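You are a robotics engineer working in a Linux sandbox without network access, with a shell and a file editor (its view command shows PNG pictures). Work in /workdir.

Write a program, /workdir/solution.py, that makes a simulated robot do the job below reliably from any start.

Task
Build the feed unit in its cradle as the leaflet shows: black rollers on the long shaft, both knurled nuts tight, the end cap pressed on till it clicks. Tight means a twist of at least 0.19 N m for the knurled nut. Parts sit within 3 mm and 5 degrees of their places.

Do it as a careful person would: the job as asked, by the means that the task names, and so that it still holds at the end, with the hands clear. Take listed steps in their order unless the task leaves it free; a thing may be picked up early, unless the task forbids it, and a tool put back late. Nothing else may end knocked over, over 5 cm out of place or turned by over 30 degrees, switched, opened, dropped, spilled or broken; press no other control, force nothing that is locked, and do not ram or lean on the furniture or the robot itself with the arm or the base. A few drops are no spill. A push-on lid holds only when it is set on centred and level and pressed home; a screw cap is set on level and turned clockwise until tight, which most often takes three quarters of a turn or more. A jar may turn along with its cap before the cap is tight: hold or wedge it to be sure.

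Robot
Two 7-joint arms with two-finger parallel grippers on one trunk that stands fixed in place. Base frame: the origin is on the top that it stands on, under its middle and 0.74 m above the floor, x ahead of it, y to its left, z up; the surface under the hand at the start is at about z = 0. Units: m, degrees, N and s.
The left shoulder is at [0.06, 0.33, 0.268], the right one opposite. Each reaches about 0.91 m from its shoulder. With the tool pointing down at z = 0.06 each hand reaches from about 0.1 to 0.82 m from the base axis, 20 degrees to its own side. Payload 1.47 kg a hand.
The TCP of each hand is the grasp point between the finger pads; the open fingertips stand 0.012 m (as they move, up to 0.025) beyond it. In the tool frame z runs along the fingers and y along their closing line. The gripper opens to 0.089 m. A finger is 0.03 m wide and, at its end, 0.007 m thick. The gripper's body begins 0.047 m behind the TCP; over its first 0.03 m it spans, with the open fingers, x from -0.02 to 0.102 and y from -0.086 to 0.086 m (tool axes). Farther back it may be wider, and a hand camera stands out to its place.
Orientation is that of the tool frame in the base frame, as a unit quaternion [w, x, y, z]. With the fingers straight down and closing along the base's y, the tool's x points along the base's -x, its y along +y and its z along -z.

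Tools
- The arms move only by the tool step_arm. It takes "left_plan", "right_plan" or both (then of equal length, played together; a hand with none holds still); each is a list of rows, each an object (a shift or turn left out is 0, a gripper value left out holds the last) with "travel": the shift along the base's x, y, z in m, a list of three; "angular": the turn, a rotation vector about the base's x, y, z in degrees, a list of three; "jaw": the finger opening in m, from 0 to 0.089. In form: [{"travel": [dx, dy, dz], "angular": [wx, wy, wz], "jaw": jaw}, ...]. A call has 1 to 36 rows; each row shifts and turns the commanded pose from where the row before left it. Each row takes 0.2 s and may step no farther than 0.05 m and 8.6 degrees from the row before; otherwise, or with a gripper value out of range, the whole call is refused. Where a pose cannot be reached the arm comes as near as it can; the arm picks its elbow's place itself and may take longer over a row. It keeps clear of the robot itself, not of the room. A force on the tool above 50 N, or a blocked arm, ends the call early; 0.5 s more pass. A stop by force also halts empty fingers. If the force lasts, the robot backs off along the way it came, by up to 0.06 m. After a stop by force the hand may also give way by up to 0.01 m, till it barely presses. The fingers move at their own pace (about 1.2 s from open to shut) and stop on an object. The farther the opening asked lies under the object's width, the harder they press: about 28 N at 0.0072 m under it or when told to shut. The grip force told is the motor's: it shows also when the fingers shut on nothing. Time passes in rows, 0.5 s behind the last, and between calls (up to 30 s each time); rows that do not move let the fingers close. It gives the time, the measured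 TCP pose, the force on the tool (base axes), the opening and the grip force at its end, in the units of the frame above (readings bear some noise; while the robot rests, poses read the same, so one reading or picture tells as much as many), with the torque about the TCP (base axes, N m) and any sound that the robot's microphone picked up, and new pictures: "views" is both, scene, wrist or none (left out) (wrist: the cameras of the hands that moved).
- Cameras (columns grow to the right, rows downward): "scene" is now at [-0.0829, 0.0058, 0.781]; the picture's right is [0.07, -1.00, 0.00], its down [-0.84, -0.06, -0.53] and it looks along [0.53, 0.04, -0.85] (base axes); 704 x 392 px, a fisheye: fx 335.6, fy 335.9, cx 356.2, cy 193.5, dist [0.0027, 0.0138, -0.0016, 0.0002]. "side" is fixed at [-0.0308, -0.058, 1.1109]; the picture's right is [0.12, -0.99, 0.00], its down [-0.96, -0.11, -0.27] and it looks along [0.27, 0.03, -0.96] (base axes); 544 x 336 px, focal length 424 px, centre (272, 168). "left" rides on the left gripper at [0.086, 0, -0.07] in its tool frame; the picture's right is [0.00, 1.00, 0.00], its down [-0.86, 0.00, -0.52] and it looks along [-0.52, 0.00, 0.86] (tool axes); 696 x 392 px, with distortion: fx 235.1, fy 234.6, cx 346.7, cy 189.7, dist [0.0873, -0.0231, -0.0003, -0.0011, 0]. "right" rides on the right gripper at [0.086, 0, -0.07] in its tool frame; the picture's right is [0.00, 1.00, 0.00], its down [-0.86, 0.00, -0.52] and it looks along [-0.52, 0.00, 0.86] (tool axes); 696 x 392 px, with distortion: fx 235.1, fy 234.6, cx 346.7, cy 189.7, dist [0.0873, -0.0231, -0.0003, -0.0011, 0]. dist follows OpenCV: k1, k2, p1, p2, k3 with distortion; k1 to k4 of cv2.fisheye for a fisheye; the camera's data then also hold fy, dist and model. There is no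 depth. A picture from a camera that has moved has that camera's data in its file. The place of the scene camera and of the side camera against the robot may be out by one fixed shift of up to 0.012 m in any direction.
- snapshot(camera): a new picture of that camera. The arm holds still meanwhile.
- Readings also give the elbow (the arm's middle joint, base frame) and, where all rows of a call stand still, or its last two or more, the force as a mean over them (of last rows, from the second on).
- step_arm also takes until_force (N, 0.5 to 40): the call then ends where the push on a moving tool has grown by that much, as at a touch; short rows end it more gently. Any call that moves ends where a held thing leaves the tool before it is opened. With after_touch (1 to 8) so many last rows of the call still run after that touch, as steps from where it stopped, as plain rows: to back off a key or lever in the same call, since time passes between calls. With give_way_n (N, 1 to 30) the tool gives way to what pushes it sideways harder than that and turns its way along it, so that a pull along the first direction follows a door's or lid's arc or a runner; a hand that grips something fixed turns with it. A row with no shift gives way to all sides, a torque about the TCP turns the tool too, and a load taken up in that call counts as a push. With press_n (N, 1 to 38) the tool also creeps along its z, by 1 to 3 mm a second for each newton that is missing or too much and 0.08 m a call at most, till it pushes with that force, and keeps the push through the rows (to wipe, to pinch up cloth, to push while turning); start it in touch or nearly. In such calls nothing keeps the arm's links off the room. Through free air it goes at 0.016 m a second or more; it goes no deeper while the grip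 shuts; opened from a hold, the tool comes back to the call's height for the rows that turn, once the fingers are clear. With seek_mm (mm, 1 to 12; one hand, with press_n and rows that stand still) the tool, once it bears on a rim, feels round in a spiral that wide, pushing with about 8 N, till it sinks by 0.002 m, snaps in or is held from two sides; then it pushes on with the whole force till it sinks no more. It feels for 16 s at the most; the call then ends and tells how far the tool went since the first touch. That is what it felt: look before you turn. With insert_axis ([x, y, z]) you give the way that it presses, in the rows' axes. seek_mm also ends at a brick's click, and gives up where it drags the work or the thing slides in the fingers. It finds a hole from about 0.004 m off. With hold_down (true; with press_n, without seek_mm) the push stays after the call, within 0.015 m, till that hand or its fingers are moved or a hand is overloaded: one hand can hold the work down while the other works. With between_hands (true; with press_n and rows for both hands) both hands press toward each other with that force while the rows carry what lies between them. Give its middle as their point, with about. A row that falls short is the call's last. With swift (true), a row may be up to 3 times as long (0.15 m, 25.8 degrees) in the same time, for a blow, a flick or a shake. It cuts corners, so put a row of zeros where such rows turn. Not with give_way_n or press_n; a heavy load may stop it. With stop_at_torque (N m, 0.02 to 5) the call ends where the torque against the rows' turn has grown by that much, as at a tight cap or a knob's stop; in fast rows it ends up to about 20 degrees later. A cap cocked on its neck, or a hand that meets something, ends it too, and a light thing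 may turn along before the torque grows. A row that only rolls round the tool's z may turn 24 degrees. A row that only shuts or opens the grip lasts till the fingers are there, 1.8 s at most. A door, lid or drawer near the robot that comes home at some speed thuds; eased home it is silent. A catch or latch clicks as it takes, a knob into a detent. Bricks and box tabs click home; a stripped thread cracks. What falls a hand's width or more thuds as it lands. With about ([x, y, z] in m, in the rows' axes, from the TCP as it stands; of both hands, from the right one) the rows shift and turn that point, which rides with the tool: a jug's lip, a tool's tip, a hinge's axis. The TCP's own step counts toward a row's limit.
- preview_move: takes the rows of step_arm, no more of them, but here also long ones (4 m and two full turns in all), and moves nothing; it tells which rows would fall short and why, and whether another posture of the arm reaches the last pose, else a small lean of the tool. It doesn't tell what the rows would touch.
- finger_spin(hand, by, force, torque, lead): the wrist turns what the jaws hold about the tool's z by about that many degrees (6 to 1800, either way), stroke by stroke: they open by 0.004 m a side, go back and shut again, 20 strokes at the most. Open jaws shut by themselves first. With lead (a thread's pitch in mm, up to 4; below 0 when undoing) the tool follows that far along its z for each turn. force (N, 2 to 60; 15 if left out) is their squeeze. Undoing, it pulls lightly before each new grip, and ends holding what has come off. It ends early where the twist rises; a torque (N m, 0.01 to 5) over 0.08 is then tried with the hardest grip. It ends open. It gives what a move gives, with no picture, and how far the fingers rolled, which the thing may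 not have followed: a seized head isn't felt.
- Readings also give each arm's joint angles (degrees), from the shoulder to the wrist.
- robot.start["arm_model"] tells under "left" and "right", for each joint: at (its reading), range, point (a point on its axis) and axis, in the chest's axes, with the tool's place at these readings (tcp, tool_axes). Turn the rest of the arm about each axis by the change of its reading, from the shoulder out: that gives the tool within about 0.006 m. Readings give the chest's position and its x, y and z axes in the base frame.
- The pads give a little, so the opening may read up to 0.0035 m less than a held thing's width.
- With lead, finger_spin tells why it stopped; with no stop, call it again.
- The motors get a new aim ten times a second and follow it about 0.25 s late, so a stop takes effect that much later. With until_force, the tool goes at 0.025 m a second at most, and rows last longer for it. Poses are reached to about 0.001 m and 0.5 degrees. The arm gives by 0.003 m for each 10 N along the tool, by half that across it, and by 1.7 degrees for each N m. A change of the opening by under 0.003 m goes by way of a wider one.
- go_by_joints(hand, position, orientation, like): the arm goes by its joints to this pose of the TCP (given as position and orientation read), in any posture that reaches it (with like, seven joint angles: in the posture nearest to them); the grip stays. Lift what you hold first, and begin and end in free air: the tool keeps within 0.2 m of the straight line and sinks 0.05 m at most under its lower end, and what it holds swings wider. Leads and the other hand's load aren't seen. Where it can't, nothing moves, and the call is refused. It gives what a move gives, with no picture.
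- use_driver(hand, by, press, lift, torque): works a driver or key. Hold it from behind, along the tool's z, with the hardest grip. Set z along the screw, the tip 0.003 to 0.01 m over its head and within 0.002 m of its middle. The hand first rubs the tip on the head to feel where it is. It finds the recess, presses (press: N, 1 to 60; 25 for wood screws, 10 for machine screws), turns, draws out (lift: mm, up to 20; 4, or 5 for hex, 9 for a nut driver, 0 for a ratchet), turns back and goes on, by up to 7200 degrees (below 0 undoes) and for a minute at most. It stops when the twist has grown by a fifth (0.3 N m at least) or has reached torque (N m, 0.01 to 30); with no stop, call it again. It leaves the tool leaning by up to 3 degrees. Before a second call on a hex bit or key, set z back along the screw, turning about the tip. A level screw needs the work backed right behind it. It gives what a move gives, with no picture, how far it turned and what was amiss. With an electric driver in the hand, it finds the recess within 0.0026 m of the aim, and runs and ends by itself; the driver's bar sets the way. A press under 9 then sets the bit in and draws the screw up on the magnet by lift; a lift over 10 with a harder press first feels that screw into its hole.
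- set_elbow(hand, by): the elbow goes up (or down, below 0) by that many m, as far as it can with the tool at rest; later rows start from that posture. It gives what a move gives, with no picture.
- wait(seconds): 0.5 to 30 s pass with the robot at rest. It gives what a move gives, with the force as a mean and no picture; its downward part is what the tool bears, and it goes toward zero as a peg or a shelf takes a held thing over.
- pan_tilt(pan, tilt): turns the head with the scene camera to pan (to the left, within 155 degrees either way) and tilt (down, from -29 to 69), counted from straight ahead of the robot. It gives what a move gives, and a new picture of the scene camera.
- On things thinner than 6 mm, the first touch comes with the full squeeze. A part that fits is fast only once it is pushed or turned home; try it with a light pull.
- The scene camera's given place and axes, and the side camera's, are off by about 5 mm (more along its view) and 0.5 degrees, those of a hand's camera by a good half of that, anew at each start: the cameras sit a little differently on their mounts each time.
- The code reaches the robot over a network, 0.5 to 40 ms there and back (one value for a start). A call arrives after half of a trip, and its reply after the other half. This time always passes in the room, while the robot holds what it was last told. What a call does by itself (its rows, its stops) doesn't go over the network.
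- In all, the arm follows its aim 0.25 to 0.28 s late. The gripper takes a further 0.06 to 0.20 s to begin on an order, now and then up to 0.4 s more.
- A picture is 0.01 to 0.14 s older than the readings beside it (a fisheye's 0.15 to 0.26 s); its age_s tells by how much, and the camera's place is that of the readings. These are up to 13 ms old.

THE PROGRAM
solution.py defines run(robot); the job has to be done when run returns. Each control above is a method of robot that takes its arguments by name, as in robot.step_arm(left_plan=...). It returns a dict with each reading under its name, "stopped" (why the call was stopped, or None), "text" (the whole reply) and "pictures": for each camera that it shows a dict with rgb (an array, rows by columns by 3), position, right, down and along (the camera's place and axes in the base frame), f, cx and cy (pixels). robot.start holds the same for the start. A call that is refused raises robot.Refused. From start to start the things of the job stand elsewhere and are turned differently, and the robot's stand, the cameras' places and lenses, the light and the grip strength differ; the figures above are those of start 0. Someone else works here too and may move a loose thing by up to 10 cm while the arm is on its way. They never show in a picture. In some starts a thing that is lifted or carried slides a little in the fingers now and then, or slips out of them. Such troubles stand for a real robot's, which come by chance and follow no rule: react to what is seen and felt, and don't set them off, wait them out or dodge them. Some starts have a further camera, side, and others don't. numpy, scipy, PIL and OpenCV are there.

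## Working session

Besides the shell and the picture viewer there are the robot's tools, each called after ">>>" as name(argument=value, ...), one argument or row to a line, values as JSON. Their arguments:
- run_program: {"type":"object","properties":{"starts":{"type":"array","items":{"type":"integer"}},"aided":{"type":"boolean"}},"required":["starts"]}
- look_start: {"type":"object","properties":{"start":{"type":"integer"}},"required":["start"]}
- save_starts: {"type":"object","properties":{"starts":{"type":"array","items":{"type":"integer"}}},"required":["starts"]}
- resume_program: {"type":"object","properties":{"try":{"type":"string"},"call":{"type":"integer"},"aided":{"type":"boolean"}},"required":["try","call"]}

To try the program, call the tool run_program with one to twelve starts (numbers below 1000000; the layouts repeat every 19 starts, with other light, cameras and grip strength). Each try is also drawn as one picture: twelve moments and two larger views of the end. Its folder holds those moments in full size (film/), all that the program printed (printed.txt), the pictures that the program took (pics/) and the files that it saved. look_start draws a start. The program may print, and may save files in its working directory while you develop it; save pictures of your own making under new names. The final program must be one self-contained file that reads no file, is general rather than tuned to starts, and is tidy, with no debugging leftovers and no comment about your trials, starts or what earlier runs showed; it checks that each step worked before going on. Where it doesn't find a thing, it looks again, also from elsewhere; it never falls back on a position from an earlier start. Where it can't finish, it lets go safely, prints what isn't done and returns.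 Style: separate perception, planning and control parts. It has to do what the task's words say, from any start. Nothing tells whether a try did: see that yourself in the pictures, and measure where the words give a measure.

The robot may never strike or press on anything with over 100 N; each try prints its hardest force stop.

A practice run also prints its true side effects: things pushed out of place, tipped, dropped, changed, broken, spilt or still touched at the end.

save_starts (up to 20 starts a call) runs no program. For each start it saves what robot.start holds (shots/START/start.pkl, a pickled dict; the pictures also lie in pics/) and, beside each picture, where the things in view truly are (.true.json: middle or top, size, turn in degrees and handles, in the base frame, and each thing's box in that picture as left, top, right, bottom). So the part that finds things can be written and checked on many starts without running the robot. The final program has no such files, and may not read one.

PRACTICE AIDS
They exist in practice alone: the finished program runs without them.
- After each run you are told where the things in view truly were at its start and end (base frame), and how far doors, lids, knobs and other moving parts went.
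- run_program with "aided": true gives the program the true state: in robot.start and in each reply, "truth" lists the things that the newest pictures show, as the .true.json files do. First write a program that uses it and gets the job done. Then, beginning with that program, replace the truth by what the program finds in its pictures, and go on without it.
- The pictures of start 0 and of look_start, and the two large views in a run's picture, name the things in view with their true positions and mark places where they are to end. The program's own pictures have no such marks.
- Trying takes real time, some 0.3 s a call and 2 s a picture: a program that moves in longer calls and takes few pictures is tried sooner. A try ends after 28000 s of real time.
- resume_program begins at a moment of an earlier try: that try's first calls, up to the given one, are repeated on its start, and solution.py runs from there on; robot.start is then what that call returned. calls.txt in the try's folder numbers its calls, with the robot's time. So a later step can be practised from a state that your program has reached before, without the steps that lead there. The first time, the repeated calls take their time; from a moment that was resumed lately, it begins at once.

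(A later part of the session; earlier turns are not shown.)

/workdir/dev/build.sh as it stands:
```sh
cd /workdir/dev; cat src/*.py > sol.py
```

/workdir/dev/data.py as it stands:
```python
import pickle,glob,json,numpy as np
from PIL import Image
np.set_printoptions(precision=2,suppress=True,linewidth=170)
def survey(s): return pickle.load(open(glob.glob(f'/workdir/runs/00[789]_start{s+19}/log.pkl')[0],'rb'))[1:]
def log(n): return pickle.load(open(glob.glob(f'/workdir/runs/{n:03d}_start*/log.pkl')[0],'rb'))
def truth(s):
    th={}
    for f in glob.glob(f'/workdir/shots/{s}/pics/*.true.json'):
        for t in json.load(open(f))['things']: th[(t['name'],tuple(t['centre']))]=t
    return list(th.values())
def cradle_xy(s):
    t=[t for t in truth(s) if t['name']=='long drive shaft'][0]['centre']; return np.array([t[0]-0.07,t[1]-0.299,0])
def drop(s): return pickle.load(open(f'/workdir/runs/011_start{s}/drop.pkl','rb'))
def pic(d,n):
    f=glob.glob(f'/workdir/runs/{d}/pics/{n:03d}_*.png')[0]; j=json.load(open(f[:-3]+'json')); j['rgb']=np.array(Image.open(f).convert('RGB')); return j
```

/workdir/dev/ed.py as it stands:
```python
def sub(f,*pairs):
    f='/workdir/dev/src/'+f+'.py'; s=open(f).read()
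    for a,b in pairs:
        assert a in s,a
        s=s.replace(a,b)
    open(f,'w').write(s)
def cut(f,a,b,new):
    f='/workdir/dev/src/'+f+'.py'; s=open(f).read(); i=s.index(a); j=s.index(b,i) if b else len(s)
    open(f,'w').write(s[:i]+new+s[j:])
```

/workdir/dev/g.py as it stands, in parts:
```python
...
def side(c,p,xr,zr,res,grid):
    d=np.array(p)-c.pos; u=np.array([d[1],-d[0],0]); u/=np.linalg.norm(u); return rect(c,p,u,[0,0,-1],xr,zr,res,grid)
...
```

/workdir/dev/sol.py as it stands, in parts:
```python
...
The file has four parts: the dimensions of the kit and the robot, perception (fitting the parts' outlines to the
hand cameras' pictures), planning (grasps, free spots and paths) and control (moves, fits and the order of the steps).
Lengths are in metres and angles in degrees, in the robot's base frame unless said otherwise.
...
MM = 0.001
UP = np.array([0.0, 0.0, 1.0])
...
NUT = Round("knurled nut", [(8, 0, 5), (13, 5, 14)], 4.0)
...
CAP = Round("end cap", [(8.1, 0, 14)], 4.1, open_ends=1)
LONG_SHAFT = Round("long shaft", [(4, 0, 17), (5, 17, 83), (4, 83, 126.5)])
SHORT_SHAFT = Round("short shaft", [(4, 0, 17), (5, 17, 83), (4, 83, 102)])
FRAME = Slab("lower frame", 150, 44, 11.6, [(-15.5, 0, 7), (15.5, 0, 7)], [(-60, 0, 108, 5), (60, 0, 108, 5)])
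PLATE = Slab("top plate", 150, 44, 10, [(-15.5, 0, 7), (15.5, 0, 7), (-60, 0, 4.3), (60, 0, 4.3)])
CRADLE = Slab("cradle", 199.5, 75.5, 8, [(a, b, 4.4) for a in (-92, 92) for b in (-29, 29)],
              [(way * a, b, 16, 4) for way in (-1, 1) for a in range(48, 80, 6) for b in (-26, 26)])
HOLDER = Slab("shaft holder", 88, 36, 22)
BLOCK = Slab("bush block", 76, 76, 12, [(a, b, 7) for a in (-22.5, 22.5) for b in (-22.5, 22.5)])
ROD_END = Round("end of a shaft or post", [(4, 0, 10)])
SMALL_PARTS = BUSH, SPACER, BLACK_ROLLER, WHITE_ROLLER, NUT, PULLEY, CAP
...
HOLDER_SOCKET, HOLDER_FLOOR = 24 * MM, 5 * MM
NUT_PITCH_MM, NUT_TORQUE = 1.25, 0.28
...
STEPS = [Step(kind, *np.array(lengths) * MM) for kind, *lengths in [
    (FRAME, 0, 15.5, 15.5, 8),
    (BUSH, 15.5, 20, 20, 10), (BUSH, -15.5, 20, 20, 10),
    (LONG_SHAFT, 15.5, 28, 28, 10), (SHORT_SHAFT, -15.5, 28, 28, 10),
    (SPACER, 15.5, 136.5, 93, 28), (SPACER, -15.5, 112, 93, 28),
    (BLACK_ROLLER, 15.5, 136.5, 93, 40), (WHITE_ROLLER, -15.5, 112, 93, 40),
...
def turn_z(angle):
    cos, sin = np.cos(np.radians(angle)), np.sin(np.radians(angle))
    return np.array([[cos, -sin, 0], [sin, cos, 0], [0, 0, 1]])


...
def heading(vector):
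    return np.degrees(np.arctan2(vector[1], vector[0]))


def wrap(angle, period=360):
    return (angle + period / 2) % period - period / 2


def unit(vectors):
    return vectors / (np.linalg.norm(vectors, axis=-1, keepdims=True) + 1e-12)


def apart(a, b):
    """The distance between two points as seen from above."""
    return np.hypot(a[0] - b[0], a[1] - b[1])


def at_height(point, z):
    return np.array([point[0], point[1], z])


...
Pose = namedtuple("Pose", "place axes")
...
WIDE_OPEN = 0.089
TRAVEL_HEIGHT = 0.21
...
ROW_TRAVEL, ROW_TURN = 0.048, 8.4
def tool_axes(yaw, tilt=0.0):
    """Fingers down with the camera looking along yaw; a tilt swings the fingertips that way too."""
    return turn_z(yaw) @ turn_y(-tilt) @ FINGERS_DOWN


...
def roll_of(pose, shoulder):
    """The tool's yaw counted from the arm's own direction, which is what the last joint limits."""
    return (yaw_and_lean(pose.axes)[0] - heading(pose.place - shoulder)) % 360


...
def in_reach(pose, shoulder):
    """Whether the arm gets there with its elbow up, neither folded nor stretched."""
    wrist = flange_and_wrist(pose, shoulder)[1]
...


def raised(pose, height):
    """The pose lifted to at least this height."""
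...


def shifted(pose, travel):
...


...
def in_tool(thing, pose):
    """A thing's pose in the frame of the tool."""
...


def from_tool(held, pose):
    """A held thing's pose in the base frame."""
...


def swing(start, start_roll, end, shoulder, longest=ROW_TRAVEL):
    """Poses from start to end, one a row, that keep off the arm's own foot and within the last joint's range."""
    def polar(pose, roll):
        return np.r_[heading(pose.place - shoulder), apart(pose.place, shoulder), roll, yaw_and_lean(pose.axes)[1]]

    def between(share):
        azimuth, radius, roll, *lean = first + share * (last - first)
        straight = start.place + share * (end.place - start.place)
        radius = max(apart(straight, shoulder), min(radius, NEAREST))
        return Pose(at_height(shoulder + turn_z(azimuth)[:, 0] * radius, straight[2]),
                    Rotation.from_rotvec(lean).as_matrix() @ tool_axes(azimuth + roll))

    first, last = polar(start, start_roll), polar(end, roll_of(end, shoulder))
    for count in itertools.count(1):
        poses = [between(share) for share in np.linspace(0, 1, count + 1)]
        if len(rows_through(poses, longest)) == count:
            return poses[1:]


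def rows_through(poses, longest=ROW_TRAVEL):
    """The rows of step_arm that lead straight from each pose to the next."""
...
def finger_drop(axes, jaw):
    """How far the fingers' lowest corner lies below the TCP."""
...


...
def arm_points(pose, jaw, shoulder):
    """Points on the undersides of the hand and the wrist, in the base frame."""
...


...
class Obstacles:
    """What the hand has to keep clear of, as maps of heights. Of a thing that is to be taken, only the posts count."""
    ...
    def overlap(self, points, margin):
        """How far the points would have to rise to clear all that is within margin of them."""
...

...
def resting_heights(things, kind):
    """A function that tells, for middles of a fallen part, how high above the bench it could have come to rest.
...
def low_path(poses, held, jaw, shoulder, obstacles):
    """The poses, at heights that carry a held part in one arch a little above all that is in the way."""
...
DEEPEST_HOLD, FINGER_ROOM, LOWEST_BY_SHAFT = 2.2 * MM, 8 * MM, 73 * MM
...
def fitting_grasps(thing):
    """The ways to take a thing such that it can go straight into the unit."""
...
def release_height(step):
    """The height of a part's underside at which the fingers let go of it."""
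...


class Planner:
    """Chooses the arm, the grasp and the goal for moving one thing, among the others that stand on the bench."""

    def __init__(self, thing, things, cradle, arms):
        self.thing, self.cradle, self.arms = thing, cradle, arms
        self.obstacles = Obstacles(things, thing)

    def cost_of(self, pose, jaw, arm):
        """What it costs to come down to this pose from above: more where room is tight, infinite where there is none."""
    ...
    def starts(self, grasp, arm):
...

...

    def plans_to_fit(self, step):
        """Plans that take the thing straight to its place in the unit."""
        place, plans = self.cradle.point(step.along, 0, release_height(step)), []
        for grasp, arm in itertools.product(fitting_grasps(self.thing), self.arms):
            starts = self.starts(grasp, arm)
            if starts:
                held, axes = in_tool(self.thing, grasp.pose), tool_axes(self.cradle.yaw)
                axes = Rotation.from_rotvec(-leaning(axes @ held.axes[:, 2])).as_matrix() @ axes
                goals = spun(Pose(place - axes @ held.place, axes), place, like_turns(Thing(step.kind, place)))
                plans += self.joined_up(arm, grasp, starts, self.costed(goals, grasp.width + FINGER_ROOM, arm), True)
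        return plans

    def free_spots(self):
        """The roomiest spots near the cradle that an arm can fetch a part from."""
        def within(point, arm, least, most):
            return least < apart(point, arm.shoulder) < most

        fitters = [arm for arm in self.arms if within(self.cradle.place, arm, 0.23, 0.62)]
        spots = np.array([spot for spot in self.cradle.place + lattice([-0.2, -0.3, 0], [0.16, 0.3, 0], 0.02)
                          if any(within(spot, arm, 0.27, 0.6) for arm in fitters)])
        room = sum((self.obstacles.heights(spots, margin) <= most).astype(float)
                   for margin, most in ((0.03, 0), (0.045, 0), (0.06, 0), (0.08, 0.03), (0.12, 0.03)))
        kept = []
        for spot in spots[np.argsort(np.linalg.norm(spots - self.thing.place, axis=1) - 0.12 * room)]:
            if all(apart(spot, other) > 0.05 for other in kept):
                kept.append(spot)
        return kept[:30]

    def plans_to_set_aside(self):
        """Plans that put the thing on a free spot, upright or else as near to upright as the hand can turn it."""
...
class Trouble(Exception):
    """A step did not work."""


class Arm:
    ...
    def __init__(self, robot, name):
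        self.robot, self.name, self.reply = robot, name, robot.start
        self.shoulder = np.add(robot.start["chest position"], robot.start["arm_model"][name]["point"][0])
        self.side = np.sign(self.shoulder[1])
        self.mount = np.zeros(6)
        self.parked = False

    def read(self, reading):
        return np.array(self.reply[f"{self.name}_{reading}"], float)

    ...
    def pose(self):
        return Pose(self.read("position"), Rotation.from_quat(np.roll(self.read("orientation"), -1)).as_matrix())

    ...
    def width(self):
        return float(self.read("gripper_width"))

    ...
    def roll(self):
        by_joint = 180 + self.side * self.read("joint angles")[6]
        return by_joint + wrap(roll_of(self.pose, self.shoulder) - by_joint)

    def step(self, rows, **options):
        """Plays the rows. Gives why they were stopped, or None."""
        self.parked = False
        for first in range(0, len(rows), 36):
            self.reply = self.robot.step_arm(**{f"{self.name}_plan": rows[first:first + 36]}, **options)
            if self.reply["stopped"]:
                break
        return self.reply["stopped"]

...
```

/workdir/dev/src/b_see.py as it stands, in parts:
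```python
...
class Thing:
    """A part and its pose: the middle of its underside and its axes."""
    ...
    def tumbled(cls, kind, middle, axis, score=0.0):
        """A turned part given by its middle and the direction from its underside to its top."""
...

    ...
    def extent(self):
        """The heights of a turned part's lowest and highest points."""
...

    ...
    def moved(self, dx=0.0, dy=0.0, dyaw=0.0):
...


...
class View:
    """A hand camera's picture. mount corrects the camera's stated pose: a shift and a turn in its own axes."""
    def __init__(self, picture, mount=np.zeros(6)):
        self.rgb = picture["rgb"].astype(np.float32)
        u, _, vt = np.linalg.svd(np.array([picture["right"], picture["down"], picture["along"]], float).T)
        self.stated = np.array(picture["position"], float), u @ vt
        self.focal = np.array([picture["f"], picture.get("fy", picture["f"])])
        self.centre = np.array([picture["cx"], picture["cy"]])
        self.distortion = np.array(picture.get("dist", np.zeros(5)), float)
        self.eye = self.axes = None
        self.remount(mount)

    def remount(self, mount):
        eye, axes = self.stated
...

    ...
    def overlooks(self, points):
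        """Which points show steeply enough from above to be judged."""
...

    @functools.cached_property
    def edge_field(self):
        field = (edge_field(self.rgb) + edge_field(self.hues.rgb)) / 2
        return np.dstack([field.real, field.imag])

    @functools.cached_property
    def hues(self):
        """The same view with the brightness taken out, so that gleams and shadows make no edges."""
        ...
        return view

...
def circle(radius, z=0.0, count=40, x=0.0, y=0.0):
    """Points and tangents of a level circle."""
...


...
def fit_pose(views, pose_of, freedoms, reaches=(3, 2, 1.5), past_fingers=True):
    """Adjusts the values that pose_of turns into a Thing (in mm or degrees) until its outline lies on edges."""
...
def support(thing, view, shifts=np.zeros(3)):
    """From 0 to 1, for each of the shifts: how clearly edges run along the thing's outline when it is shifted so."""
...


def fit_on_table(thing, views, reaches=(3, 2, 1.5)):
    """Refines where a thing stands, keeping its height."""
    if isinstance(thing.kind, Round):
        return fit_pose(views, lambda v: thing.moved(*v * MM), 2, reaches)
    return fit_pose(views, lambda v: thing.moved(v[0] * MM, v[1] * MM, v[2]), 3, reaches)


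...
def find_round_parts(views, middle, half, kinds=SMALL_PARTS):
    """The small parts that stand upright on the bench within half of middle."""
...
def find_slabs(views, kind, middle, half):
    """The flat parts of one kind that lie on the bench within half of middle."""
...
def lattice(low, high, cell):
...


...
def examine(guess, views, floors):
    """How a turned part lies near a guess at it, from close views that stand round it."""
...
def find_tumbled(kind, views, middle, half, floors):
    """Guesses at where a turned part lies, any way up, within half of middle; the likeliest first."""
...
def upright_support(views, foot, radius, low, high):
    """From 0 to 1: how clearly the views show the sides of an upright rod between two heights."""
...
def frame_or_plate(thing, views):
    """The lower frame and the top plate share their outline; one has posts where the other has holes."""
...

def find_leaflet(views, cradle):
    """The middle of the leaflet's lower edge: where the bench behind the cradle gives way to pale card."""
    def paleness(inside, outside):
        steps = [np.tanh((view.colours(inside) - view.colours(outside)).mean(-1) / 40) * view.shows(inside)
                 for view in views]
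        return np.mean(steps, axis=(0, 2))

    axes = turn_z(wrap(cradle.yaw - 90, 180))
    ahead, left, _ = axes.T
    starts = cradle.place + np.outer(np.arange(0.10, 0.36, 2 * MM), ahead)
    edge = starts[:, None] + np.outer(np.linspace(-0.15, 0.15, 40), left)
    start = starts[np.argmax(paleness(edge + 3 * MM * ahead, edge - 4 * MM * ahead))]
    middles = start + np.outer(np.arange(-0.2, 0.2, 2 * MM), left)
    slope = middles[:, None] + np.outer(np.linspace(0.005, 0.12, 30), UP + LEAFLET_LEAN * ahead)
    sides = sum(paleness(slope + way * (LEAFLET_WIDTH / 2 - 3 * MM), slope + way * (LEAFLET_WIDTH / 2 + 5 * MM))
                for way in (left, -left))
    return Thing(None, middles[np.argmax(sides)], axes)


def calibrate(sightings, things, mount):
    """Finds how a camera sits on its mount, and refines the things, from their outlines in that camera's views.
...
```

```bash
cd /workdir/dev; python - <<'EOF'
from ed import *
sub('b_see',('''def fit_on_table(thing, views, reaches=(3, 2, 1.5)):
    """Refines where a thing stands, keeping its height."""
    if isinstance(thing.kind, Round):
        return fit_pose(views, lambda v: thing.moved(*v * MM), 2, reaches)
    return fit_pose(views, lambda v: thing.moved(v[0] * MM, v[1] * MM, v[2]), 3, reaches)
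''','''def fit_on_table(thing, views, **options):
    """Refines where a thing stands, keeping its height."""
    if isinstance(thing.kind, Round):
        return fit_pose(views, lambda v: thing.moved(*v * MM), 2, **options)
    return fit_pose(views, lambda v: thing.moved(v[0] * MM, v[1] * MM, v[2]), 3, **options)


def seen_close(thing, view, reach=3 * MM):
    """Where a thing that is at or between the fingers shows, within reach of where it is thought to be."""
    shifts = lattice([-reach, -reach, 0], [reach, reach, 0], reach / 6)
    best = shifts[np.argmax(support(thing, view, shifts))]
    return fit_on_table(thing.moved(*best[:2]), [view], reaches=(2, 1.5), past_fingers=False)
'''),
('''        self.eye = self.axes = None
        self.remount(mount)
''','''        self.eye = self.axes = None
        self.earlier = None
        self.remount(mount)
'''),
('''    def edge_field(self):
        field = (edge_field(self.rgb) + edge_field(self.hues.rgb)) / 2
        return np.dstack([field.real, field.imag])
''','''    def changes(self):
        """From 0 to 1 for each pixel: how much it differs from an earlier view from the same place, if there is one."""
        if self.earlier is None:
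            return np.ones(self.rgb.shape[:2], np.float32)
        now, then = (np.log(cv2.GaussianBlur(view.rgb, (0, 0), 0.8) + 20) for view in (self, self.earlier))
        then, square = then + np.median(now - then, axis=(0, 1)), np.ones((5, 5))
        beyond = np.maximum(now - cv2.dilate(then, square), cv2.erode(then, square) - now).max(axis=-1)
        return cv2.dilate(np.clip(beyond / 0.12 - 0.4, 0, 1), square, iterations=2)

    @functools.cached_property
    def edge_field(self):
        field = self.changes * (edge_field(self.rgb) + edge_field(self.hues.rgb)) / 2
        return np.dstack([field.real, field.imag])
'''),
('''def find_leaflet(''','''def shafts_in(holder, views):
    """The shafts that stand in the holder."""
    shafts = []
    for foot in (holder.point(way * HOLDER_SOCKET, 0, HOLDER_FLOOR) for way in (1, -1)):
        body = upright_support(views, foot, SHORT_SHAFT.radius, 25 * MM, 80 * MM)
        top = upright_support(views, foot, ROD_END.radius, SHORT_SHAFT.height + 6 * MM, LONG_SHAFT.height)
        if body > 0.25:
            shafts.append(Thing(LONG_SHAFT if top > 0.55 * body else SHORT_SHAFT, foot, score=body))
    return shafts


def find_leaflet('''))
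s=open('src/b_see.py').read().rstrip('\n')+'''


def at_rest(thing):
    """A fallen part's pose with the noise taken out: on the bench, and upright or level, where it nearly is."""
    kind, axis = thing.kind, thing.axes[:, 2]
    if kind.reversible and axis[2] < 0:
        axis = -axis
    if abs(wrap(thing.lean, 180)) < 14:
        axis = UP * np.sign(axis[2])
    elif abs(axis[2]) * kind.size < 3 * MM:
        axis = at_height(axis, 0)
    thing = Thing.tumbled(kind, thing.middle, axis, thing.score)
    if thing.extent()[0] < 3.5 * MM:
        thing.place[2] -= thing.extent()[0]
    return thing


class Bench:
    """What is known to stand on the bench: fixtures and other people's things, the unit so far, and loose parts."""

    SPREAD = 0.33, 0.42

    def __init__(self, cradle):
        self.cradle = cradle if cradle.axes[1, 0] > 0 else cradle.moved(dyaw=180)
        self.fixtures, self.built, self.loose = [self.cradle], [], []

    @property
    def things(self):
        return self.fixtures + self.built + self.loose

    def in_place(self, step):
        return Thing(step.kind, self.cradle.point(step.along, 0, step.seat), self.cradle.axes)

    def lacks(self, kind):
        return sum(step.kind is kind for step in STEPS[len(self.built):]) > sum(part.kind is kind for part in self.loose)

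    def is_new(self, thing):
        """Whether a thing stands where nothing is known to be."""
        def covers(known):
            along, across, _ = np.abs((thing.middle - known.place) @ known.axes)
            if isinstance(known.kind, Slab):
                return known.kind is not HOLDER and along < known.kind.length / 2 and across < known.kind.width / 2
            return known.kind is not None and apart(thing.middle, known.middle) < 0.012

        return not any(covers(known) for known in self.things)

    def update(self, views):
        """Renews the fixtures and forgets the parts that are gone. Gives the upright parts that are new, best first."""
        middle = self.cradle.place
        holders = [(shafts_in(holder, views), holder) for holder in find_slabs(views, HOLDER, middle, self.SPREAD)]
        shafts, holder = max(holders, key=lambda pair: sum(shaft.score for shaft in pair[0]), default=([], None))
        fixtures = [find_leaflet(views, self.cradle)] + find_slabs(views, BLOCK, middle, self.SPREAD)[:1] + [holder] * bool(shafts)
        self.fixtures = fixtures + [old for old in self.fixtures if all(old.kind is not new.kind for new in fixtures)]
        found = (shafts + find_round_parts(views, middle, self.SPREAD)
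                 + [frame_or_plate(slab, views) for slab in find_slabs(views, PLATE, middle, self.SPREAD)])
        self.loose = [part for part in self.loose if part.lean > 1 or sum(view.overlooks(part.place) for view in views) < 2
                      or any(other.kind is part.kind and apart(other.place, part.place) < 3 * MM for other in found)]
        return sorted(filter(self.is_new, found), key=lambda part: 4 * max(0, apart(part.place, middle) - 0.36) - part.score)

'''
open('src/b_see.py','w').write(s)
sub('c_plan',('''def swing(''','''def holding_pose(held, place, axes):
    """The tool's pose with these axes that has the held part's underside at place."""
    return Pose(place - axes @ held.place, axes)


def swing('''),
('''    def plans_to_fit(self, step):''','''    def fitters(self):
        return [arm for arm in self.arms if 0.23 < apart(self.cradle.place, arm.shoulder) < 0.62]

    def is_handy(self):
        """Whether an arm that reaches the cradle can take the thing for fitting, with room to spare."""
        return any(cost < 1.2 for grasp in fitting_grasps(self.thing) for arm in self.fitters()
                   for cost, _, _ in self.starts(grasp, arm))

    def plans_to_fit(self, step):'''),
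('''        def within(point, arm, least, most):
            return least < apart(point, arm.shoulder) < most

        fitters = [arm for arm in self.arms if within(self.cradle.place, arm, 0.23, 0.62)]
''',''),('if any(within(spot, arm, 0.27, 0.6) for arm in fitters)','if any(0.27 < apart(spot, arm.shoulder) < 0.6 for arm in self.fitters())'),
('''class Planner:''','''def close_stations(point, shoulder, obstacles):
    """Poses from which a hand's camera sees point closely from different sides."""
    stations = []
    for roll in (60, 180, 300):
        yaw = heading(point - shoulder) + roll
        poses = [Pose(at_height(point, height) + back * unit(at_height(point - shoulder, 0)), tool_axes(yaw))
                 for height in (0.07, 0.1, 0.13, 0.17, 0.21) for back in np.array([0, 0.4, -0.4, 0.8, -0.8]) * height]
        stations += [pose for pose in poses if in_reach(pose, shoulder) and in_reach(raised(pose, TRAVEL_HEIGHT), shoulder)
                     and obstacles.overlap(arm_points(pose, WIDE_OPEN, shoulder), 16 * MM) < -0.015][:1]
    return stations


class Planner:'''))
EOF
cat > src/d_act.py <<'EOF'


# ======================================================================================================================
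# Control
# ======================================================================================================================

GUARDED_BELOW = 0.15
GUARD_FORCE, TOUCH_FORCE, CAP_FORCE = 6, 5, 22
SLOW_ROW, CARRYING_ROW = 3 * MM, 26 * MM

# Where a hand goes to look: ahead, to its own side and up (in m), and its yaw to its own side. The first list counts
# from the robot's base, the others from the cradle.
CRADLE_STATIONS = [(0.38, 0.17, 0.33, 180), (0.42, 0.4, 0.33, 180), (0.3, 0.25, 0.3, -90), (0.5, 0.15, 0.3, 180)]
NEAR_STATIONS = [(0.13, 0.3, 0.25, -90), (0, 0.3, 0.25, -90), (0, 0.2, 0.25, 180), (-0.07, 0.05, 0.25, 90),
                 (0.13, 0.1, 0.25, 90)]
FAR_STATIONS = [(0.05, 0.33, 0.3, 90), (0.2, 0.33, 0.33, 150), (-0.06, 0.34, 0.28, 180), (0.02, 0.08, 0.24, 180),
                (-0.12, 0.04, 0.24, -130), (-0.04, 0.14, 0.3, -70)]


class Trouble(Exception):
    """A step did not work."""


class Arm:
    """One arm with its gripper and camera. held is the part between its fingers, in the tool frame."""

    def __init__(self, robot, name):
        self.robot, self.name, self.reply = robot, name, robot.start
        self.shoulder = np.add(robot.start["chest position"], robot.start["arm_model"][name]["point"][0])
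        self.side = np.sign(self.shoulder[1])
        self.mount = np.zeros(6)
        self.parked = False
        self.held, self.held_width = None, 0.0
        self.failed_poses, self.sounds = [], ""

    def read(self, reading):
        return np.array(self.reply[f"{self.name}_{reading}"], float)

    @property
    def pose(self):
        return Pose(self.read("position"), Rotation.from_quat(np.roll(self.read("orientation"), -1)).as_matrix())

    @property
    def width(self):
        return float(self.read("gripper_width"))

    @property
    def roll(self):
        by_joint = 180 + self.side * self.read("joint angles")[6]
        return by_joint + wrap(roll_of(self.pose, self.shoulder) - by_joint)

    @property
    def load(self):
        return from_tool(self.held, self.pose)

    def play(self, rows_from_here, **options):
        """Plays the rows that the function gives, and watches the grip. Gives why they were stopped, or None."""
        self.parked = False
        for _ in range(3):
            rows = rows_from_here()
            for first in range(0, len(rows), 36):
                self.reply = self.robot.step_arm(**{f"{self.name}_plan": rows[first:first + 36]}, **options)
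                self.sounds += str(self.reply.get("heard", ""))
                if self.reply["stopped"]:
                    break
            if self.held and self.width < self.held_width - 4 * MM:
                kind, self.held = self.held.kind, None
                raise Trouble(f"the {kind.name} slipped out of the fingers")
            if "left the tool" not in str(self.reply["stopped"]):
                break
        return self.reply["stopped"]

    def move(self, goal, longest=ROW_TRAVEL, **options):
        return self.play(lambda: rows_through([self.pose, goal], longest), **options)

    def set_jaw(self, jaw):
        self.play(lambda: [{"jaw": min(max(jaw, 0), WIDE_OPEN)}])

    def arrive(self, goal, stopped):
        if stopped or np.linalg.norm(self.pose.place - goal.place) > 0.015:
            self.failed_poses.append(goal)
            raise Trouble(f"the {self.name} hand did not get to {np.round(goal.place, 3)} ({stopped})")

    def travel(self, goal, height=TRAVEL_HEIGHT, jaw=WIDE_OPEN):
        """Takes the empty hand up to at least this height, across while the jaw is set, and down to goal."""
        def rows():
            start = raised(self.pose, height)
            across = rows_through([start, *swing(start, self.roll, raised(goal, height), self.shoulder), goal])
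            across[0]["jaw"] = jaw
            return rows_through([self.pose, start]) + across

        self.arrive(goal, self.play(rows))

    def carry(self, goal, obstacles):
        """Takes the held part gently to goal or above it, no higher than the things on the way call for."""
        def rows():
            start = self.pose
            path = low_path([start, *swing(start, self.roll, goal, self.shoulder, CARRYING_ROW)],
                            self.held, round(self.held_width, 3), self.shoulder, obstacles)
            return rows_through([start, *path, raised(goal, path[-1].place[2])], CARRYING_ROW)

        stopped = self.play(rows)
        self.arrive(raised(goal, self.pose.place[2]), stopped)

    def descend(self, goal):
        self.arrive(goal, self.move(goal, until_force=GUARD_FORCE))

    def settle(self, goal, within=0.4 * MM):
        """Corrects for the joints' friction until the held part's underside, or else the TCP, is where goal has it."""
        point = self.held.place if self.held else np.zeros(3)
        for _ in range(6):
            pose = self.pose
            error = goal.place - pose.place + (goal.axes - pose.axes) @ point
            if np.hypot(*error[:2]) < within and abs(error[2]) < within + 0.3 * MM:
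                break
            self.move(shifted(pose, 0.8 * error))

    def feel_down(self, depth, force=TOUCH_FORCE):
        """Goes slowly down by depth or until something bears the hand. Tells whether something did."""
        return bool(self.move(shifted(self.pose, -depth * UP), SLOW_ROW, until_force=force))

    def stir(self, radius):
        """Leads the held part once round a small circle while pressing it lightly down."""
        pose, ring = self.pose, circle(radius, count=8)[0]
        rows = rows_through([pose, *(shifted(pose, point) for point in ring), pose])
        self.play(lambda: rows, press_n=TOUCH_FORCE, insert_axis=[0, 0, -1])

    def seek(self, radius):
        """Feels round in a spiral until the held part sinks in."""
        self.play(lambda: [{"travel": [0, 0, 0]}] * 3, press_n=8, seek_mm=radius / MM, insert_axis=[0, 0, -1])

    def grip(self, thing, width):
        """Shuts the fingers on a thing, which centres it between them and squares a flat part to them."""
        self.set_jaw(0)
        if abs(self.width - width + 0.5 * MM) > (2.5 if thing.lean < 1 else 8) * MM or self.width < 5 * MM:
            self.failed_poses.append(self.pose)
            self.set_jaw(max(width, self.width) + FINGER_ROOM)
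            raise Trouble(f"the fingers did not shut properly on the {thing.kind.name}")
        self.held, self.held_width = in_tool(thing, self.pose), self.width
        self.held.place[1] -= self.held.point(up=thing.kind.height / 2 * (thing.lean > 1))[1]

    def let_go(self):
        self.held = None
        self.set_jaw(self.held_width + FINGER_ROOM)

    def park(self):
        if not self.parked:
            azimuth = 85 * self.side
            self.travel(Pose(at_height(self.shoulder + 0.35 * turn_z(azimuth)[:, 0], 0.35), tool_axes(azimuth + 180)), 0.3)
            self.parked = True

    def look(self):
        self.reply = self.robot.wait(seconds=0.5)
        return View(self.robot.snapshot(camera=self.name)["pictures"][self.name], self.mount)

    def stations(self, origin, offsets):
        poses = [Pose(origin + np.array([ahead, self.side * out, up]), tool_axes(self.side * yaw)) for ahead, out, up, yaw in offsets]
        return [pose for pose in poses if in_reach(pose, self.shoulder)]


class Scout:
    """Takes the hand cameras round to find things. One arm works at a time while the other waits at the side."""

    def __init__(self, arms):
        self.arms, self.bench, self.first_views = arms, None, {}

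    def use(self, arm):
        for other in self.arms:
            if other is not arm:
                other.park()
        return arm

    def look_from(self, arm, poses):
        views = []
        for pose in poses:
            self.use(arm).travel(pose)
            views.append(arm.look())
        return views

    def find_cradle(self):
        for station, arm in itertools.product(CRADLE_STATIONS, self.arms):
            for view in self.look_from(arm, arm.stations(np.zeros(3), [station])):
                for cradle in find_slabs([view], CRADLE, (0.35, -0.1 * -arm.side), (0.2, 0.45)):
                    return cradle
        raise Trouble("the cradle is not to be seen")

    def survey(self):
        """Finds the cradle, calibrates both cameras on it and lists what stands round it."""
        cradle, estimates = self.find_cradle(), []
        for arm in self.arms:
            ring = [Pose(cradle.point(up=0.18), tool_axes(heading(cradle.place - arm.shoulder) + 180 + arm.side * roll))
                    for roll in (-135, -45, 45, 135)]
            ring = [pose for pose in ring if in_reach(raised(pose, TRAVEL_HEIGHT), arm.shoulder)]
            self.first_views[arm] = self.look_from(arm, arm.stations(cradle.place, NEAR_STATIONS))
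            views = self.first_views[arm] + self.look_from(arm, ring)
            sightings = [(view, 0, seeming) for view in views if view.overlooks(cradle.place)
                         for seeming in find_slabs([view], CRADLE, cradle.place, 0.05)[:1]]
            if sightings:
                arm.mount, refined = calibrate(sightings, [sightings[0][2]], arm.mount)
                estimates += refined * (1 + 2 * len(ring))
            for view in views:
                view.remount(arm.mount)
        if not estimates:
            raise Trouble("the cradle does not show clearly")
        self.origin = cradle.place
        yaw = cradle.yaw + np.mean([wrap(estimate.yaw - cradle.yaw, 180) for estimate in estimates])
        self.bench = Bench(Thing(CRADLE, np.mean([estimate.place for estimate in estimates], axis=0), turn_z(yaw)))
        for part in self.bench.update(sum(self.first_views.values(), [])):
            if self.bench.lacks(part.kind):
                self.bench.loose.append(part)
            elif part.kind in SMALL_PARTS and apart(part.place, cradle.place) > 0.36:
                self.bench.fixtures.append(part)
        return self.bench

    def search(self, kind):
        """Looks over the bench again, and from other places if need be, for a part of this kind that is lacking."""
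        bench = self.bench
        for stations in (NEAR_STATIONS, FAR_STATIONS):
            views = []
            for arm in sorted(self.arms, key=lambda arm: arm.parked):
                for index, view in enumerate(self.look_from(arm, arm.stations(self.origin, stations))):
                    view.earlier = self.first_views[arm][index] if stations is NEAR_STATIONS else None
                    views.append(view)
            for part in bench.update(views):
                self.admit(part)
            if bench.lacks(kind) and isinstance(kind, Round):
                for guess in find_tumbled(kind, views, bench.cradle.place, bench.SPREAD, resting_heights(bench.things, kind))[:4]:
                    self.admit(guess)
            if not bench.lacks(kind):
                return

    def admit(self, guess):
        """Lists a part as found if its kind is lacking. A turned part on the bench has to stand a close look first."""
        bench, kind = self.bench, guess.kind
        if not bench.lacks(kind):
            return
        if isinstance(kind, Slab) or kind.slender and guess.lean < 1:
            bench.loose.append(guess)
            return
        obstacles = Obstacles(bench.things)
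        stations, arm = max(((close_stations(guess.middle, arm.shoulder, obstacles), arm) for arm in self.arms),
                            key=lambda pair: sum(0.4 - pose.place[2] for pose in pair[0]) - 0.05 * pair[1].parked)
        if len(stations) > 1:
            part = at_rest(examine(guess, self.look_from(arm, stations), resting_heights(bench.things, kind)))
            if part.score > 0.19:
                bench.loose.append(part)


class Builder:
    """Does the leaflet's steps in their order."""

    def __init__(self, robot):
        self.robot = robot
        self.arms = [Arm(robot, "right"), Arm(robot, "left")]
        self.scout, self.bench = Scout(self.arms), None

    def build(self):
        self.bench = self.scout.survey()
        for step in STEPS:
            self.do(step)
            self.bench.built.append(self.bench.in_place(step))
            print(f"Fitted: {step.kind.name}")

    def do(self, step):
        """Moves parts until the step's part is home, and takes up the work again where a move goes wrong."""
        troubles = 0
        while troubles < 6:
            plan = None
            try:
                if self.bench.lacks(step.kind):
                    self.scout.search(step.kind)
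                plan = self.clearing_plan() or self.plan_for(step)
                self.take(plan)
                if plan.fits:
                    return self.fit(plan, step)
                self.set_down(plan)
            except Trouble as trouble:
                print(f"At the {step.kind.name}: {trouble}")
                troubles += 1 if plan else 3
                if plan and plan.arm.held:
                    self.put_back(plan)
        raise Trouble(f"the {step.kind.name} could not be fitted")

    def planner(self, part, things=None):
        return Planner(part, things or self.bench.things, self.bench.cradle, self.arms)

    def clearing_plan(self):
        """While the unit is low, a plan to set aside a part that it would bar the way to when that part's turn comes."""
        bench = self.bench
        for part in bench.loose:
            if len(bench.built) < 2 and part.kind in SMALL_PARTS:
                turn = max(index for index, step in enumerate(STEPS) if step.kind is part.kind)
                if not self.planner(part, bench.fixtures + [bench.in_place(step) for step in STEPS[:turn]]).is_handy():
                    plans = self.planner(part).plans_to_set_aside()
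                    if plans:
                        return min(plans, key=lambda plan: plan.cost)
        return None

    def plan_for(self, step):
        """The best plan to fit a part of the step's kind, or to make one ready for that. A fallen part comes first."""
        parts = [part for part in self.bench.loose if part.kind is step.kind]
        fallen = [part for part in parts if part.lean > 1 or part.place[2] > MM]
        for choice in (fallen, parts):
            planners = [self.planner(part) for part in choice]
            plans = ([plan for planner in planners for plan in planner.plans_to_fit(step)]
                     or [plan for planner in planners for plan in planner.plans_to_set_aside()])
            if plans:
                return min(plans, key=lambda plan: plan.cost)
        raise Trouble("no hand can take it where it is" if parts else "it is nowhere to be seen")

    def take(self, plan):
        arm, part = self.scout.use(plan.arm), plan.thing
        held, jaw, flat = in_tool(part, plan.start), plan.width + FINGER_ROOM, isinstance(part.kind, Slab)
        rise = part.extent()[1] + 12 * MM + finger_drop(plan.start.axes, jaw) - plan.start.place[2]

        def grasp(seen, above=0.0):
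            if seen.score < 0.17:
                self.bench.loose.remove(plan.thing)
                raise Trouble(f"the {part.kind.name} is no longer where it was")
            return holding_pose(held, seen.place + above * UP, seen.axes @ held.axes.T)

        if flat:
            arm.travel(raised(plan.start, TRAVEL_HEIGHT))
            part = fit_on_table(part, [arm.look()])
        arm.travel(raised(grasp(part, rise), GUARDED_BELOW), jaw=jaw)
        if abs(arm.width - jaw) > MM:
            arm.set_jaw(jaw)
        arm.descend(grasp(part, rise))
        part = seen_close(part, arm.look())
        arm.settle(grasp(part, rise), 1.2 * MM)
        arm.descend(grasp(part))
        arm.settle(grasp(part), 0.6 * MM)
        self.bench.loose.remove(plan.thing)
        arm.grip(part, plan.width)

    def set_down(self, plan):
        """Puts the held part on the free spot that the plan names and notes how it has come to lie."""
        arm = plan.arm
        arm.carry(plan.goal, Obstacles(self.bench.things))
        arm.descend(shifted(plan.goal, 8 * MM * UP))
        arm.feel_down(9 * MM)
        part = arm.load
        arm.let_go()
        if part.lean < 2 and part.place[2] < 2 * MM:
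            self.bench.loose.append(Thing(part.kind, at_height(part.place, 0), turn_z(part.yaw), part.score))
        else:
            self.scout.admit(part)

    def put_back(self, plan):
        """Returns the held part to where it was taken from."""
        arm = plan.arm
        try:
            arm.carry(plan.start, Obstacles(self.bench.things))
            arm.settle(raised(plan.start, arm.pose.place[2]))
            arm.feel_down(arm.pose.place[2] - plan.start.place[2])
        except Trouble as trouble:
            print(f"While putting it back: {trouble}")
        arm.let_go()

    def fit(self, plan, step):
        arm = plan.arm

        def above_entry(height):
            return holding_pose(arm.held, self.bench.cradle.point(step.along, 0, step.entry + height), plan.goal.axes)

        arm.carry(above_entry(30 * MM), Obstacles(self.bench.things))
        view = arm.look()
        seen = seen_close(arm.load, view, 6 * MM)
        if seen.score > 0.25 and apart(seen.place, arm.load.place) > 2.5 * MM:
            raise Trouble("it has slid in the fingers")
        arm.descend(above_entry(3 * MM))
        arm.settle(above_entry(3 * MM))
        {NUT: self.screw_on, CAP: self.press_on}.get(step.kind, self.slide_in)(arm, step)

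    @staticmethod
    def work_down(arm, past, aim, force=TOUCH_FORCE):
        """Lowers the held part towards the height aim, and feels for the way in for as long as it is caught above past."""
        ways = iter([(arm.stir, 0.7 * MM), (arm.stir, 1.5 * MM), (arm.seek, 3 * MM), (arm.stir, MM), (arm.seek, 5 * MM)])
        while True:
            arm.feel_down(arm.load.place[2] - aim, force)
            if arm.load.place[2] < past:
                return
            feel, radius = next(ways, (None, None))
            if feel is None:
                raise Trouble("it does not go in")
            feel(radius)

    def slide_in(self, arm, step):
        release = release_height(step)
        self.work_down(arm, step.catch - 3.5 * MM, release - 1.5 * MM * (release == step.seat))
        home = abs(arm.load.place[2] - release + 0.5 * MM) < 1.7 * MM
        arm.let_go()
        if not home and release == step.seat and not step.kind.slender:
            self.check_by_touch(arm, step)

    @staticmethod
    def check_by_touch(arm, step):
        """Lays the fingertips on the part that they have just let go of, and checks its height."""
        def tips():
            return arm.pose.place[2] - finger_drop(arm.pose.axes, arm.width)

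        top = step.seat + step.kind.height
        arm.move(shifted(arm.pose, (top + 14 * MM - tips()) * UP))
        arm.set_jaw(arm.held_width - FINGER_ROOM)
        touched = arm.feel_down(tips() - top + 5 * MM, 8)
        if not touched or abs(tips() - top) > 2 * MM:
            raise Trouble(f"the fingers find its top {(tips() - top) / MM:+.0f} mm from where it belongs")

    def screw_on(self, arm, step):
        self.work_down(arm, step.entry - 0.5 * MM, step.seat)
        arm.held = None
        for _ in range(4):
            arm.reply = self.robot.finger_spin(hand=arm.name, by=1080, lead=NUT_PITCH_MM, torque=NUT_TORQUE)
            if arm.reply["stopped"]:
                break
        tight = "twist" in str(arm.reply["stopped"])
        self.check_by_touch(arm, step)
        if not tight:
            raise Trouble("it does not get tight")

    def press_on(self, arm, step):
        arm.sounds = ""
        self.work_down(arm, step.entry - 2 * MM, step.seat)
        arm.feel_down(arm.load.place[2] - step.seat + 9 * MM, CAP_FORCE)
        if "snap" not in arm.sounds and "click" not in arm.sounds and arm.load.place[2] > step.seat + MM:
            raise Trouble("it does not click")
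        arm.let_go()

    def clear_hands(self):
        for arm in sorted(self.arms, key=lambda arm: arm.parked):
            try:
                arm.park()
            except Trouble as trouble:
                print(f"While clearing the hands: {trouble}")


def run(robot):
    builder = Builder(robot)
    try:
        builder.build()
        print("The feed unit is built.")
    except (Trouble, robot.Refused) as trouble:
        done = len(builder.bench.built) if builder.bench else 0
        print(f"Stopped: {trouble}. Not done: {', '.join(step.kind.name for step in STEPS[done:])}.")
    builder.clear_hands()
EOF
cat > t_hold.py <<'EOF'
from sol import *
from data import *
import sys
for s in map(int,sys.argv[1:]):
    L=survey(s); V=[View(l[2]) for l in L]
    for vs in (V[:6],V[6:]):
        sg=[(v,0,f) for v in vs if v.overlooks(cradle_xy(s)) for f in find_slabs([v],CRADLE,cradle_xy(s),0.05)[:1]]
        m,(cr,)=calibrate(sg,[sg[0][2]],np.zeros(6))
        for v in vs: v.remount(m)
    out=[]
    for h in find_slabs(V,HOLDER,cr.place,(0.33,0.42)):
        out.append(np.array([upright_support(V,h.point(w*HOLDER_SOCKET,0,0.005),*a) for w in (1,-1) for a in ((.005,.025,.08),(.004,.108,.1265))]))
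    b=Bench(cr); new=b.update(V); ex=[]
    for p in new:
        if b.lacks(p.kind): b.loose.append(p)
        else: ex.append((p.kind.name[:5],round(float(p.score),2),round(float(apart(p.place,cr.place)),2)))
    print(s,*out,'lacks',{st.kind.name for st in STEPS if b.lacks(st.kind)},'min %.2f'%min(p.score for p in b.loose),ex,flush=True)
    pickle.dump([(t.kind.name if t.kind else None,t.place,t.axes,t.score) for t in b.things if t.kind is None or not t.kind.slender],open(f'world{s}.pkl','wb'))
EOF
sh build.sh; export OMP_NUM_THREADS=1; (python t_hold.py 0 1 2 3 4 5 6 7 8 > /tmp/s1.txt 2>&1 &) ; python t_hold.py 9 10 11 12 13 14 15 16 17 18 > /tmp/s2.txt 2>&1; sleep 5; cat /tmp/s1.txt /tmp/s2.txt
```

```text
0 [0.44 0.46 0.55 0.18] [0.03 0.02 0.01 0.  ] lacks set() min 0.35 []
1 [0.51 0.6  0.54 0.14] [0.18 0.13 0.17 0.04] [0.03 0.02 0.03 0.01] lacks set() min 0.50 [('end c', 0.57, 0.42)]
2 [0.02 0.02 0.03 0.  ] [0.47 0.42 0.5  0.11] lacks set() min 0.40 [('end c', 0.45, 0.42), ('end c', 0.33, 0.43), ('knurl', 0.31, 0.46), ('knurl', 0.33, 0.46)]
3 [0.5  0.52 0.56 0.1 ] [0.2  0.22 0.24 0.06] lacks set() min 0.32 [('end c', 0.33, 0.28)]
4 [0.5  0.57 0.54 0.13] [0.03 0.   0.03 0.04] lacks set() min 0.50 [('belt ', 0.32, 0.41)]
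5 [0.37 0.42 0.53 0.04] lacks set() min 0.37 [('end c', 0.33, 0.29)]
6 [0.51 0.59 0.57 0.15] [0.14 0.42 0.25 0.23] lacks set() min 0.51 [('end c', 0.52, 0.42), ('belt ', 0.29, 0.41)]
7 [0.5  0.52 0.53 0.13] lacks set() min 0.43 [('end c', 0.36, 0.42), ('knurl', 0.32, 0.47)]
8 [0.5  0.43 0.52 0.17] [0.15 0.04 0.15 0.05] [0.04 0.04 0.03 0.03] lacks set() min 0.50 [('end c', 0.53, 0.42), ('belt ', 0.33, 0.41)]
9 [0.45 0.49 0.49 0.13] [0.25 0.04 0.15 0.08] lacks set() min 0.40 [('end c', 0.32, 0.3), ('end c', 0.52, 0.42), ('flang', 0.3, 0.41)]
10 [0.49 0.57 0.48 0.15] [0.02 0.02 0.02 0.  ] lacks set() min 0.48 [('end c', 0.55, 0.42), ('belt ', 0.3, 0.41)]
11 [0.49 0.55 0.57 0.18] [0.02 0.02 0.02 0.03] [0.09 0.13 0.09 0.35] lacks set() min 0.45 [('end c', 0.35, 0.42)]
12 [0.5  0.49 0.46 0.1 ] lacks set() min 0.46 [('end c', 0.48, 0.42), ('knurl', 0.32, 0.43)]
13 [0.51 0.5  0.57 0.17] [0.04 0.01 0.03 0.03] lacks set() min 0.48 [('belt ', 0.32, 0.41)]
14 [0.5  0.43 0.51 0.17] [0.04 0.02 0.03 0.04] lacks set() min 0.49 [('end c', 0.4, 0.42)]
15 [0.43 0.57 0.43 0.12] lacks set() min 0.43 [('end c', 0.41, 0.42)]
16 [0.53 0.61 0.49 0.1 ] [0.02 0.02 0.02 0.  ] lacks set() min 0.49 [('end c', 0.48, 0.42), ('belt ', 0.28, 0.41), ('knurl', 0.3, 0.47)]
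17 [0.44 0.46 0.49 0.18] [0.03 0.02 0.03 0.02] [0.16 0.29 0.12 0.26] lacks set() min 0.38 [('end c', 0.45, 0.42), ('flang', 0.31, 0.41), ('end c', 0.36, 0.43)]
18 [0.47 0.38 0.47 0.14] lacks set() min 0.47 [('knurl', 0.31, 0.34), ('end c', 0.47, 0.42), ('knurl', 0.3, 0.47)]
```

```bash
cd /workdir/dev; cat > h.py <<'EOF'

# ---- dev harness ----
import pickle,time,sys,traceback
np.set_printoptions(precision=1,suppress=True,linewidth=200)
OPT=dict(steps=20,nuts=True,drops={},slides={})
OPT.update(__OPT__)
class Proxy:
    def __init__(s,r): s.r=r; s.start=r.start; s.Refused=r.Refused; s.n=0; s.f=open('trace.txt','w'); s.truth=[]; s.clock=0; s.hook=None
    def __getattr__(s,name):
        def call(**kw):
            if s.hook: s.hook(name,kw)
            rep=getattr(s.r,name)(**kw); s.n+=1; s.clock=rep.get('clock',s.clock)
            if name=='snapshot': s.truth=rep.get('truth') or []
            h=kw.get('hand') or ('left' if 'left_plan' in kw else 'right' if 'right_plan' in kw else None)
            o={k:v for k,v in kw.items() if not k.endswith('plan') and k!='insert_axis'}
            if h and h+'_position' in rep:
                print(s.n,rep['clock'],name[:4],h[0],len(kw.get(h+'_plan',[])),o or '',np.array(rep[h+'_position'])*1000,rep[h+'_wrist_force'],rep[h+'_gripper_width'],str(rep['stopped'] or '').split('): ')[-1][:60],rep.get('heard',''),rep.get('fingers rolled',''),file=s.f,flush=True)
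            elif name!='wait': print(s.n,name,o,file=s.f)
            return rep
        return call
_run=run
def run(robot):
    P=Proxy(robot); G=globals(); rec=[]; rng=np.random.default_rng(int(abs(robot.start['pictures']['left']['rgb'].sum())))
    def log(*a): print('#',P.n,*a,file=P.f,flush=True)
    def T(t): return (t.kind.name,t.place,t.axes,t.score)
    def true_near(t):
        tr=P.truth['things'] if isinstance(P.truth,dict) else P.truth
        c=t.point(up=0.054) if t.kind is FRAME else t.middle
        tr=[x for x in tr if x['name'].split()[-1]==t.kind.name.split()[-1]]
        if not tr: return None
        x=min(tr,key=lambda x:np.linalg.norm(np.array(x['centre'])-c)); return np.r_[(x['centre']-c)*1000,x.get('tilt',0)]
    def wrapf(owner,name,before=None,after=None):
        f=owner[name] if isinstance(owner,dict) else getattr(owner,name)
        static=not isinstance(owner,dict) and isinstance(owner.__dict__[name],staticmethod)
        def g(*a,**k):
            if before: before(*a,**k)
            r=f(*a,**k)
            if after: after(r,*a,**k)
            return r
        owner.__setitem__(name,g) if isinstance(owner,dict) else setattr(owner,name,staticmethod(g) if static else g)
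    B=[]
    wrapf(Builder,'build',lambda b:B.append(b))
    def seen(r,t,v,*a,**k):
        who=sys._getframe(2).f_code.co_name
        log('SEEN',who,t.kind.name,(r.place-t.place)*1000,'%.2f'%r.score,'true',true_near(t))
        rec.append(dict(n=P.n,who=who,thing=T(t),seen=T(r),eye=(v.eye,v.axes),true=true_near(t),step=len(B[0].bench.built),pose=[tuple(a.pose) for a in B[0].arms if not a.parked]))
    for nm in ('seen_close','seen_in_hand','seen_at_seat'):
        if nm in G: wrapf(G,nm,after=seen)
    def exam(r,g,vs,fl):
        log('EXAM',g.kind.name,g.middle*1000,'%.2f'%g.score,'->',r.middle*1000,'lean %.0f score %.2f'%(r.lean,r.score),'true',true_near(r))
        rec.append(dict(n=P.n,who='exam',thing=T(g),seen=T(r),views=[(v.n,v.eye,v.axes) for v in vs],true=true_near(r),things=[(t.kind and t.kind.name,t.place,t.axes) for t in B[0].bench.things]))
    wrapf(G,'examine',after=exam)
    def tumb(r,k,vs,*a):
        log('TUMB',k.name,[(np.round(t.middle*1000),round(float(t.score),2)) for t in r[:4]])
        rec.append(dict(n=P.n,who='tumb',kind=k.name,views=[(v.n,v.eye,v.axes,v.earlier and v.earlier.n) for v in vs],truth=sum([v.truth for v in vs],[]),things=[(t.kind and t.kind.name,t.place,t.axes) for t in B[0].bench.things]))
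    wrapf(G,'find_tumbled',after=tumb)
    def looked(v,a): v.n=P.n; v.truth=list(P.truth['things'] if isinstance(P.truth,dict) else P.truth)
    wrapf(Arm,'look',after=looked)
    tilt=lambda p: round(np.degrees(np.arcsin(-p.axes[2,0])))
    wrapf(Builder,'take',lambda b,p:log('TAKE',len(b.bench.built),p.thing.kind.name,p.arm.name,'fit' if p.fits else 'aside','cost %.1f'%p.cost,p.thing.place*1000,'lean %.0f'%p.thing.lean,'tilt',tilt(p.start),tilt(p.goal),'roll',round(roll_of(p.start,p.arm.shoulder)),round(roll_of(p.goal,p.arm.shoulder)),'t',P.clock))
    def rel(a):
        b=B[0].bench; st=STEPS[len(b.built)]; return (a.load.place-b.cradle.point(st.along))*1000 if a.held else a.pose.place*1000
    wrapf(Arm,'feel_down',after=lambda r,a,*x:log('DOWN',rel(a),r))
    wrapf(Arm,'stir',after=lambda r,a,x:log('STIR',x,rel(a)))
    wrapf(Arm,'seek',after=lambda r,a,x:log('SEEK',x,rel(a)))
    wrapf(Scout,'survey',after=lambda b,s:log('SURVEY',b.cradle.place*1000,'%.2f'%b.cradle.yaw,len(b.loose),[a.mount*1000 for a in s.arms]))
    wrapf(Scout,'search',lambda s,k,*a:log('SEARCH',k.name))
    Trouble.__init__=lambda s,m:(log('TROUBLE',m),Exception.__init__(s,m))[1]
    def do(b,st):
        if len(b.bench.built)>=OPT['steps']: raise Trouble('dev end')
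    wrapf(Builder,'do',do)
    if not OPT['nuts']:
        STEPS[:]=[s for s in STEPS if s.kind is not NUT]
    drops=dict(OPT['drops']) if isinstance(OPT['drops'],dict) else {int(k):1 for k in rng.choice(OPT['among'],OPT['drops'],replace=False)}
    def carry(a,*x):
        i=len(B[0].bench.built)
        if rng.random()<drops.pop(i,0):
            def hook(name,kw):
                rows=kw[a.name+'_plan']; k=rng.integers(1,len(rows)); P.hook=None; log('DROP',a.held.kind.name,k,len(rows))
                robot.step_arm(**{a.name+'_plan':rows[:k]+[dict(r,jaw=a.held_width+0.005) for r in rows[k:k+3]]}); P.n+=1
                rows[:]=[{'jaw':0.0}]
            P.hook=hook
    wrapf(Arm,'carry',carry)
    try: _run(P)
    except Exception: log('CRASH',traceback.format_exc()); print('CRASH')
    pickle.dump(rec,open('rec.pkl','wb'))
    log('END',len(B[0].bench.built) if B and B[0].bench else None,P.clock); print('\n'*3000)
EOF
cat > mk.sh <<'EOF'
cd /workdir/dev; sh build.sh; (cat sol.py; sed "s/__OPT__/dict($1)/" h.py) > ../solution.py; python -m pyflakes sol.py 2>/dev/null; python -c "import sol"
EOF
sh mk.sh "steps=7"
```

```text
(no output)
```

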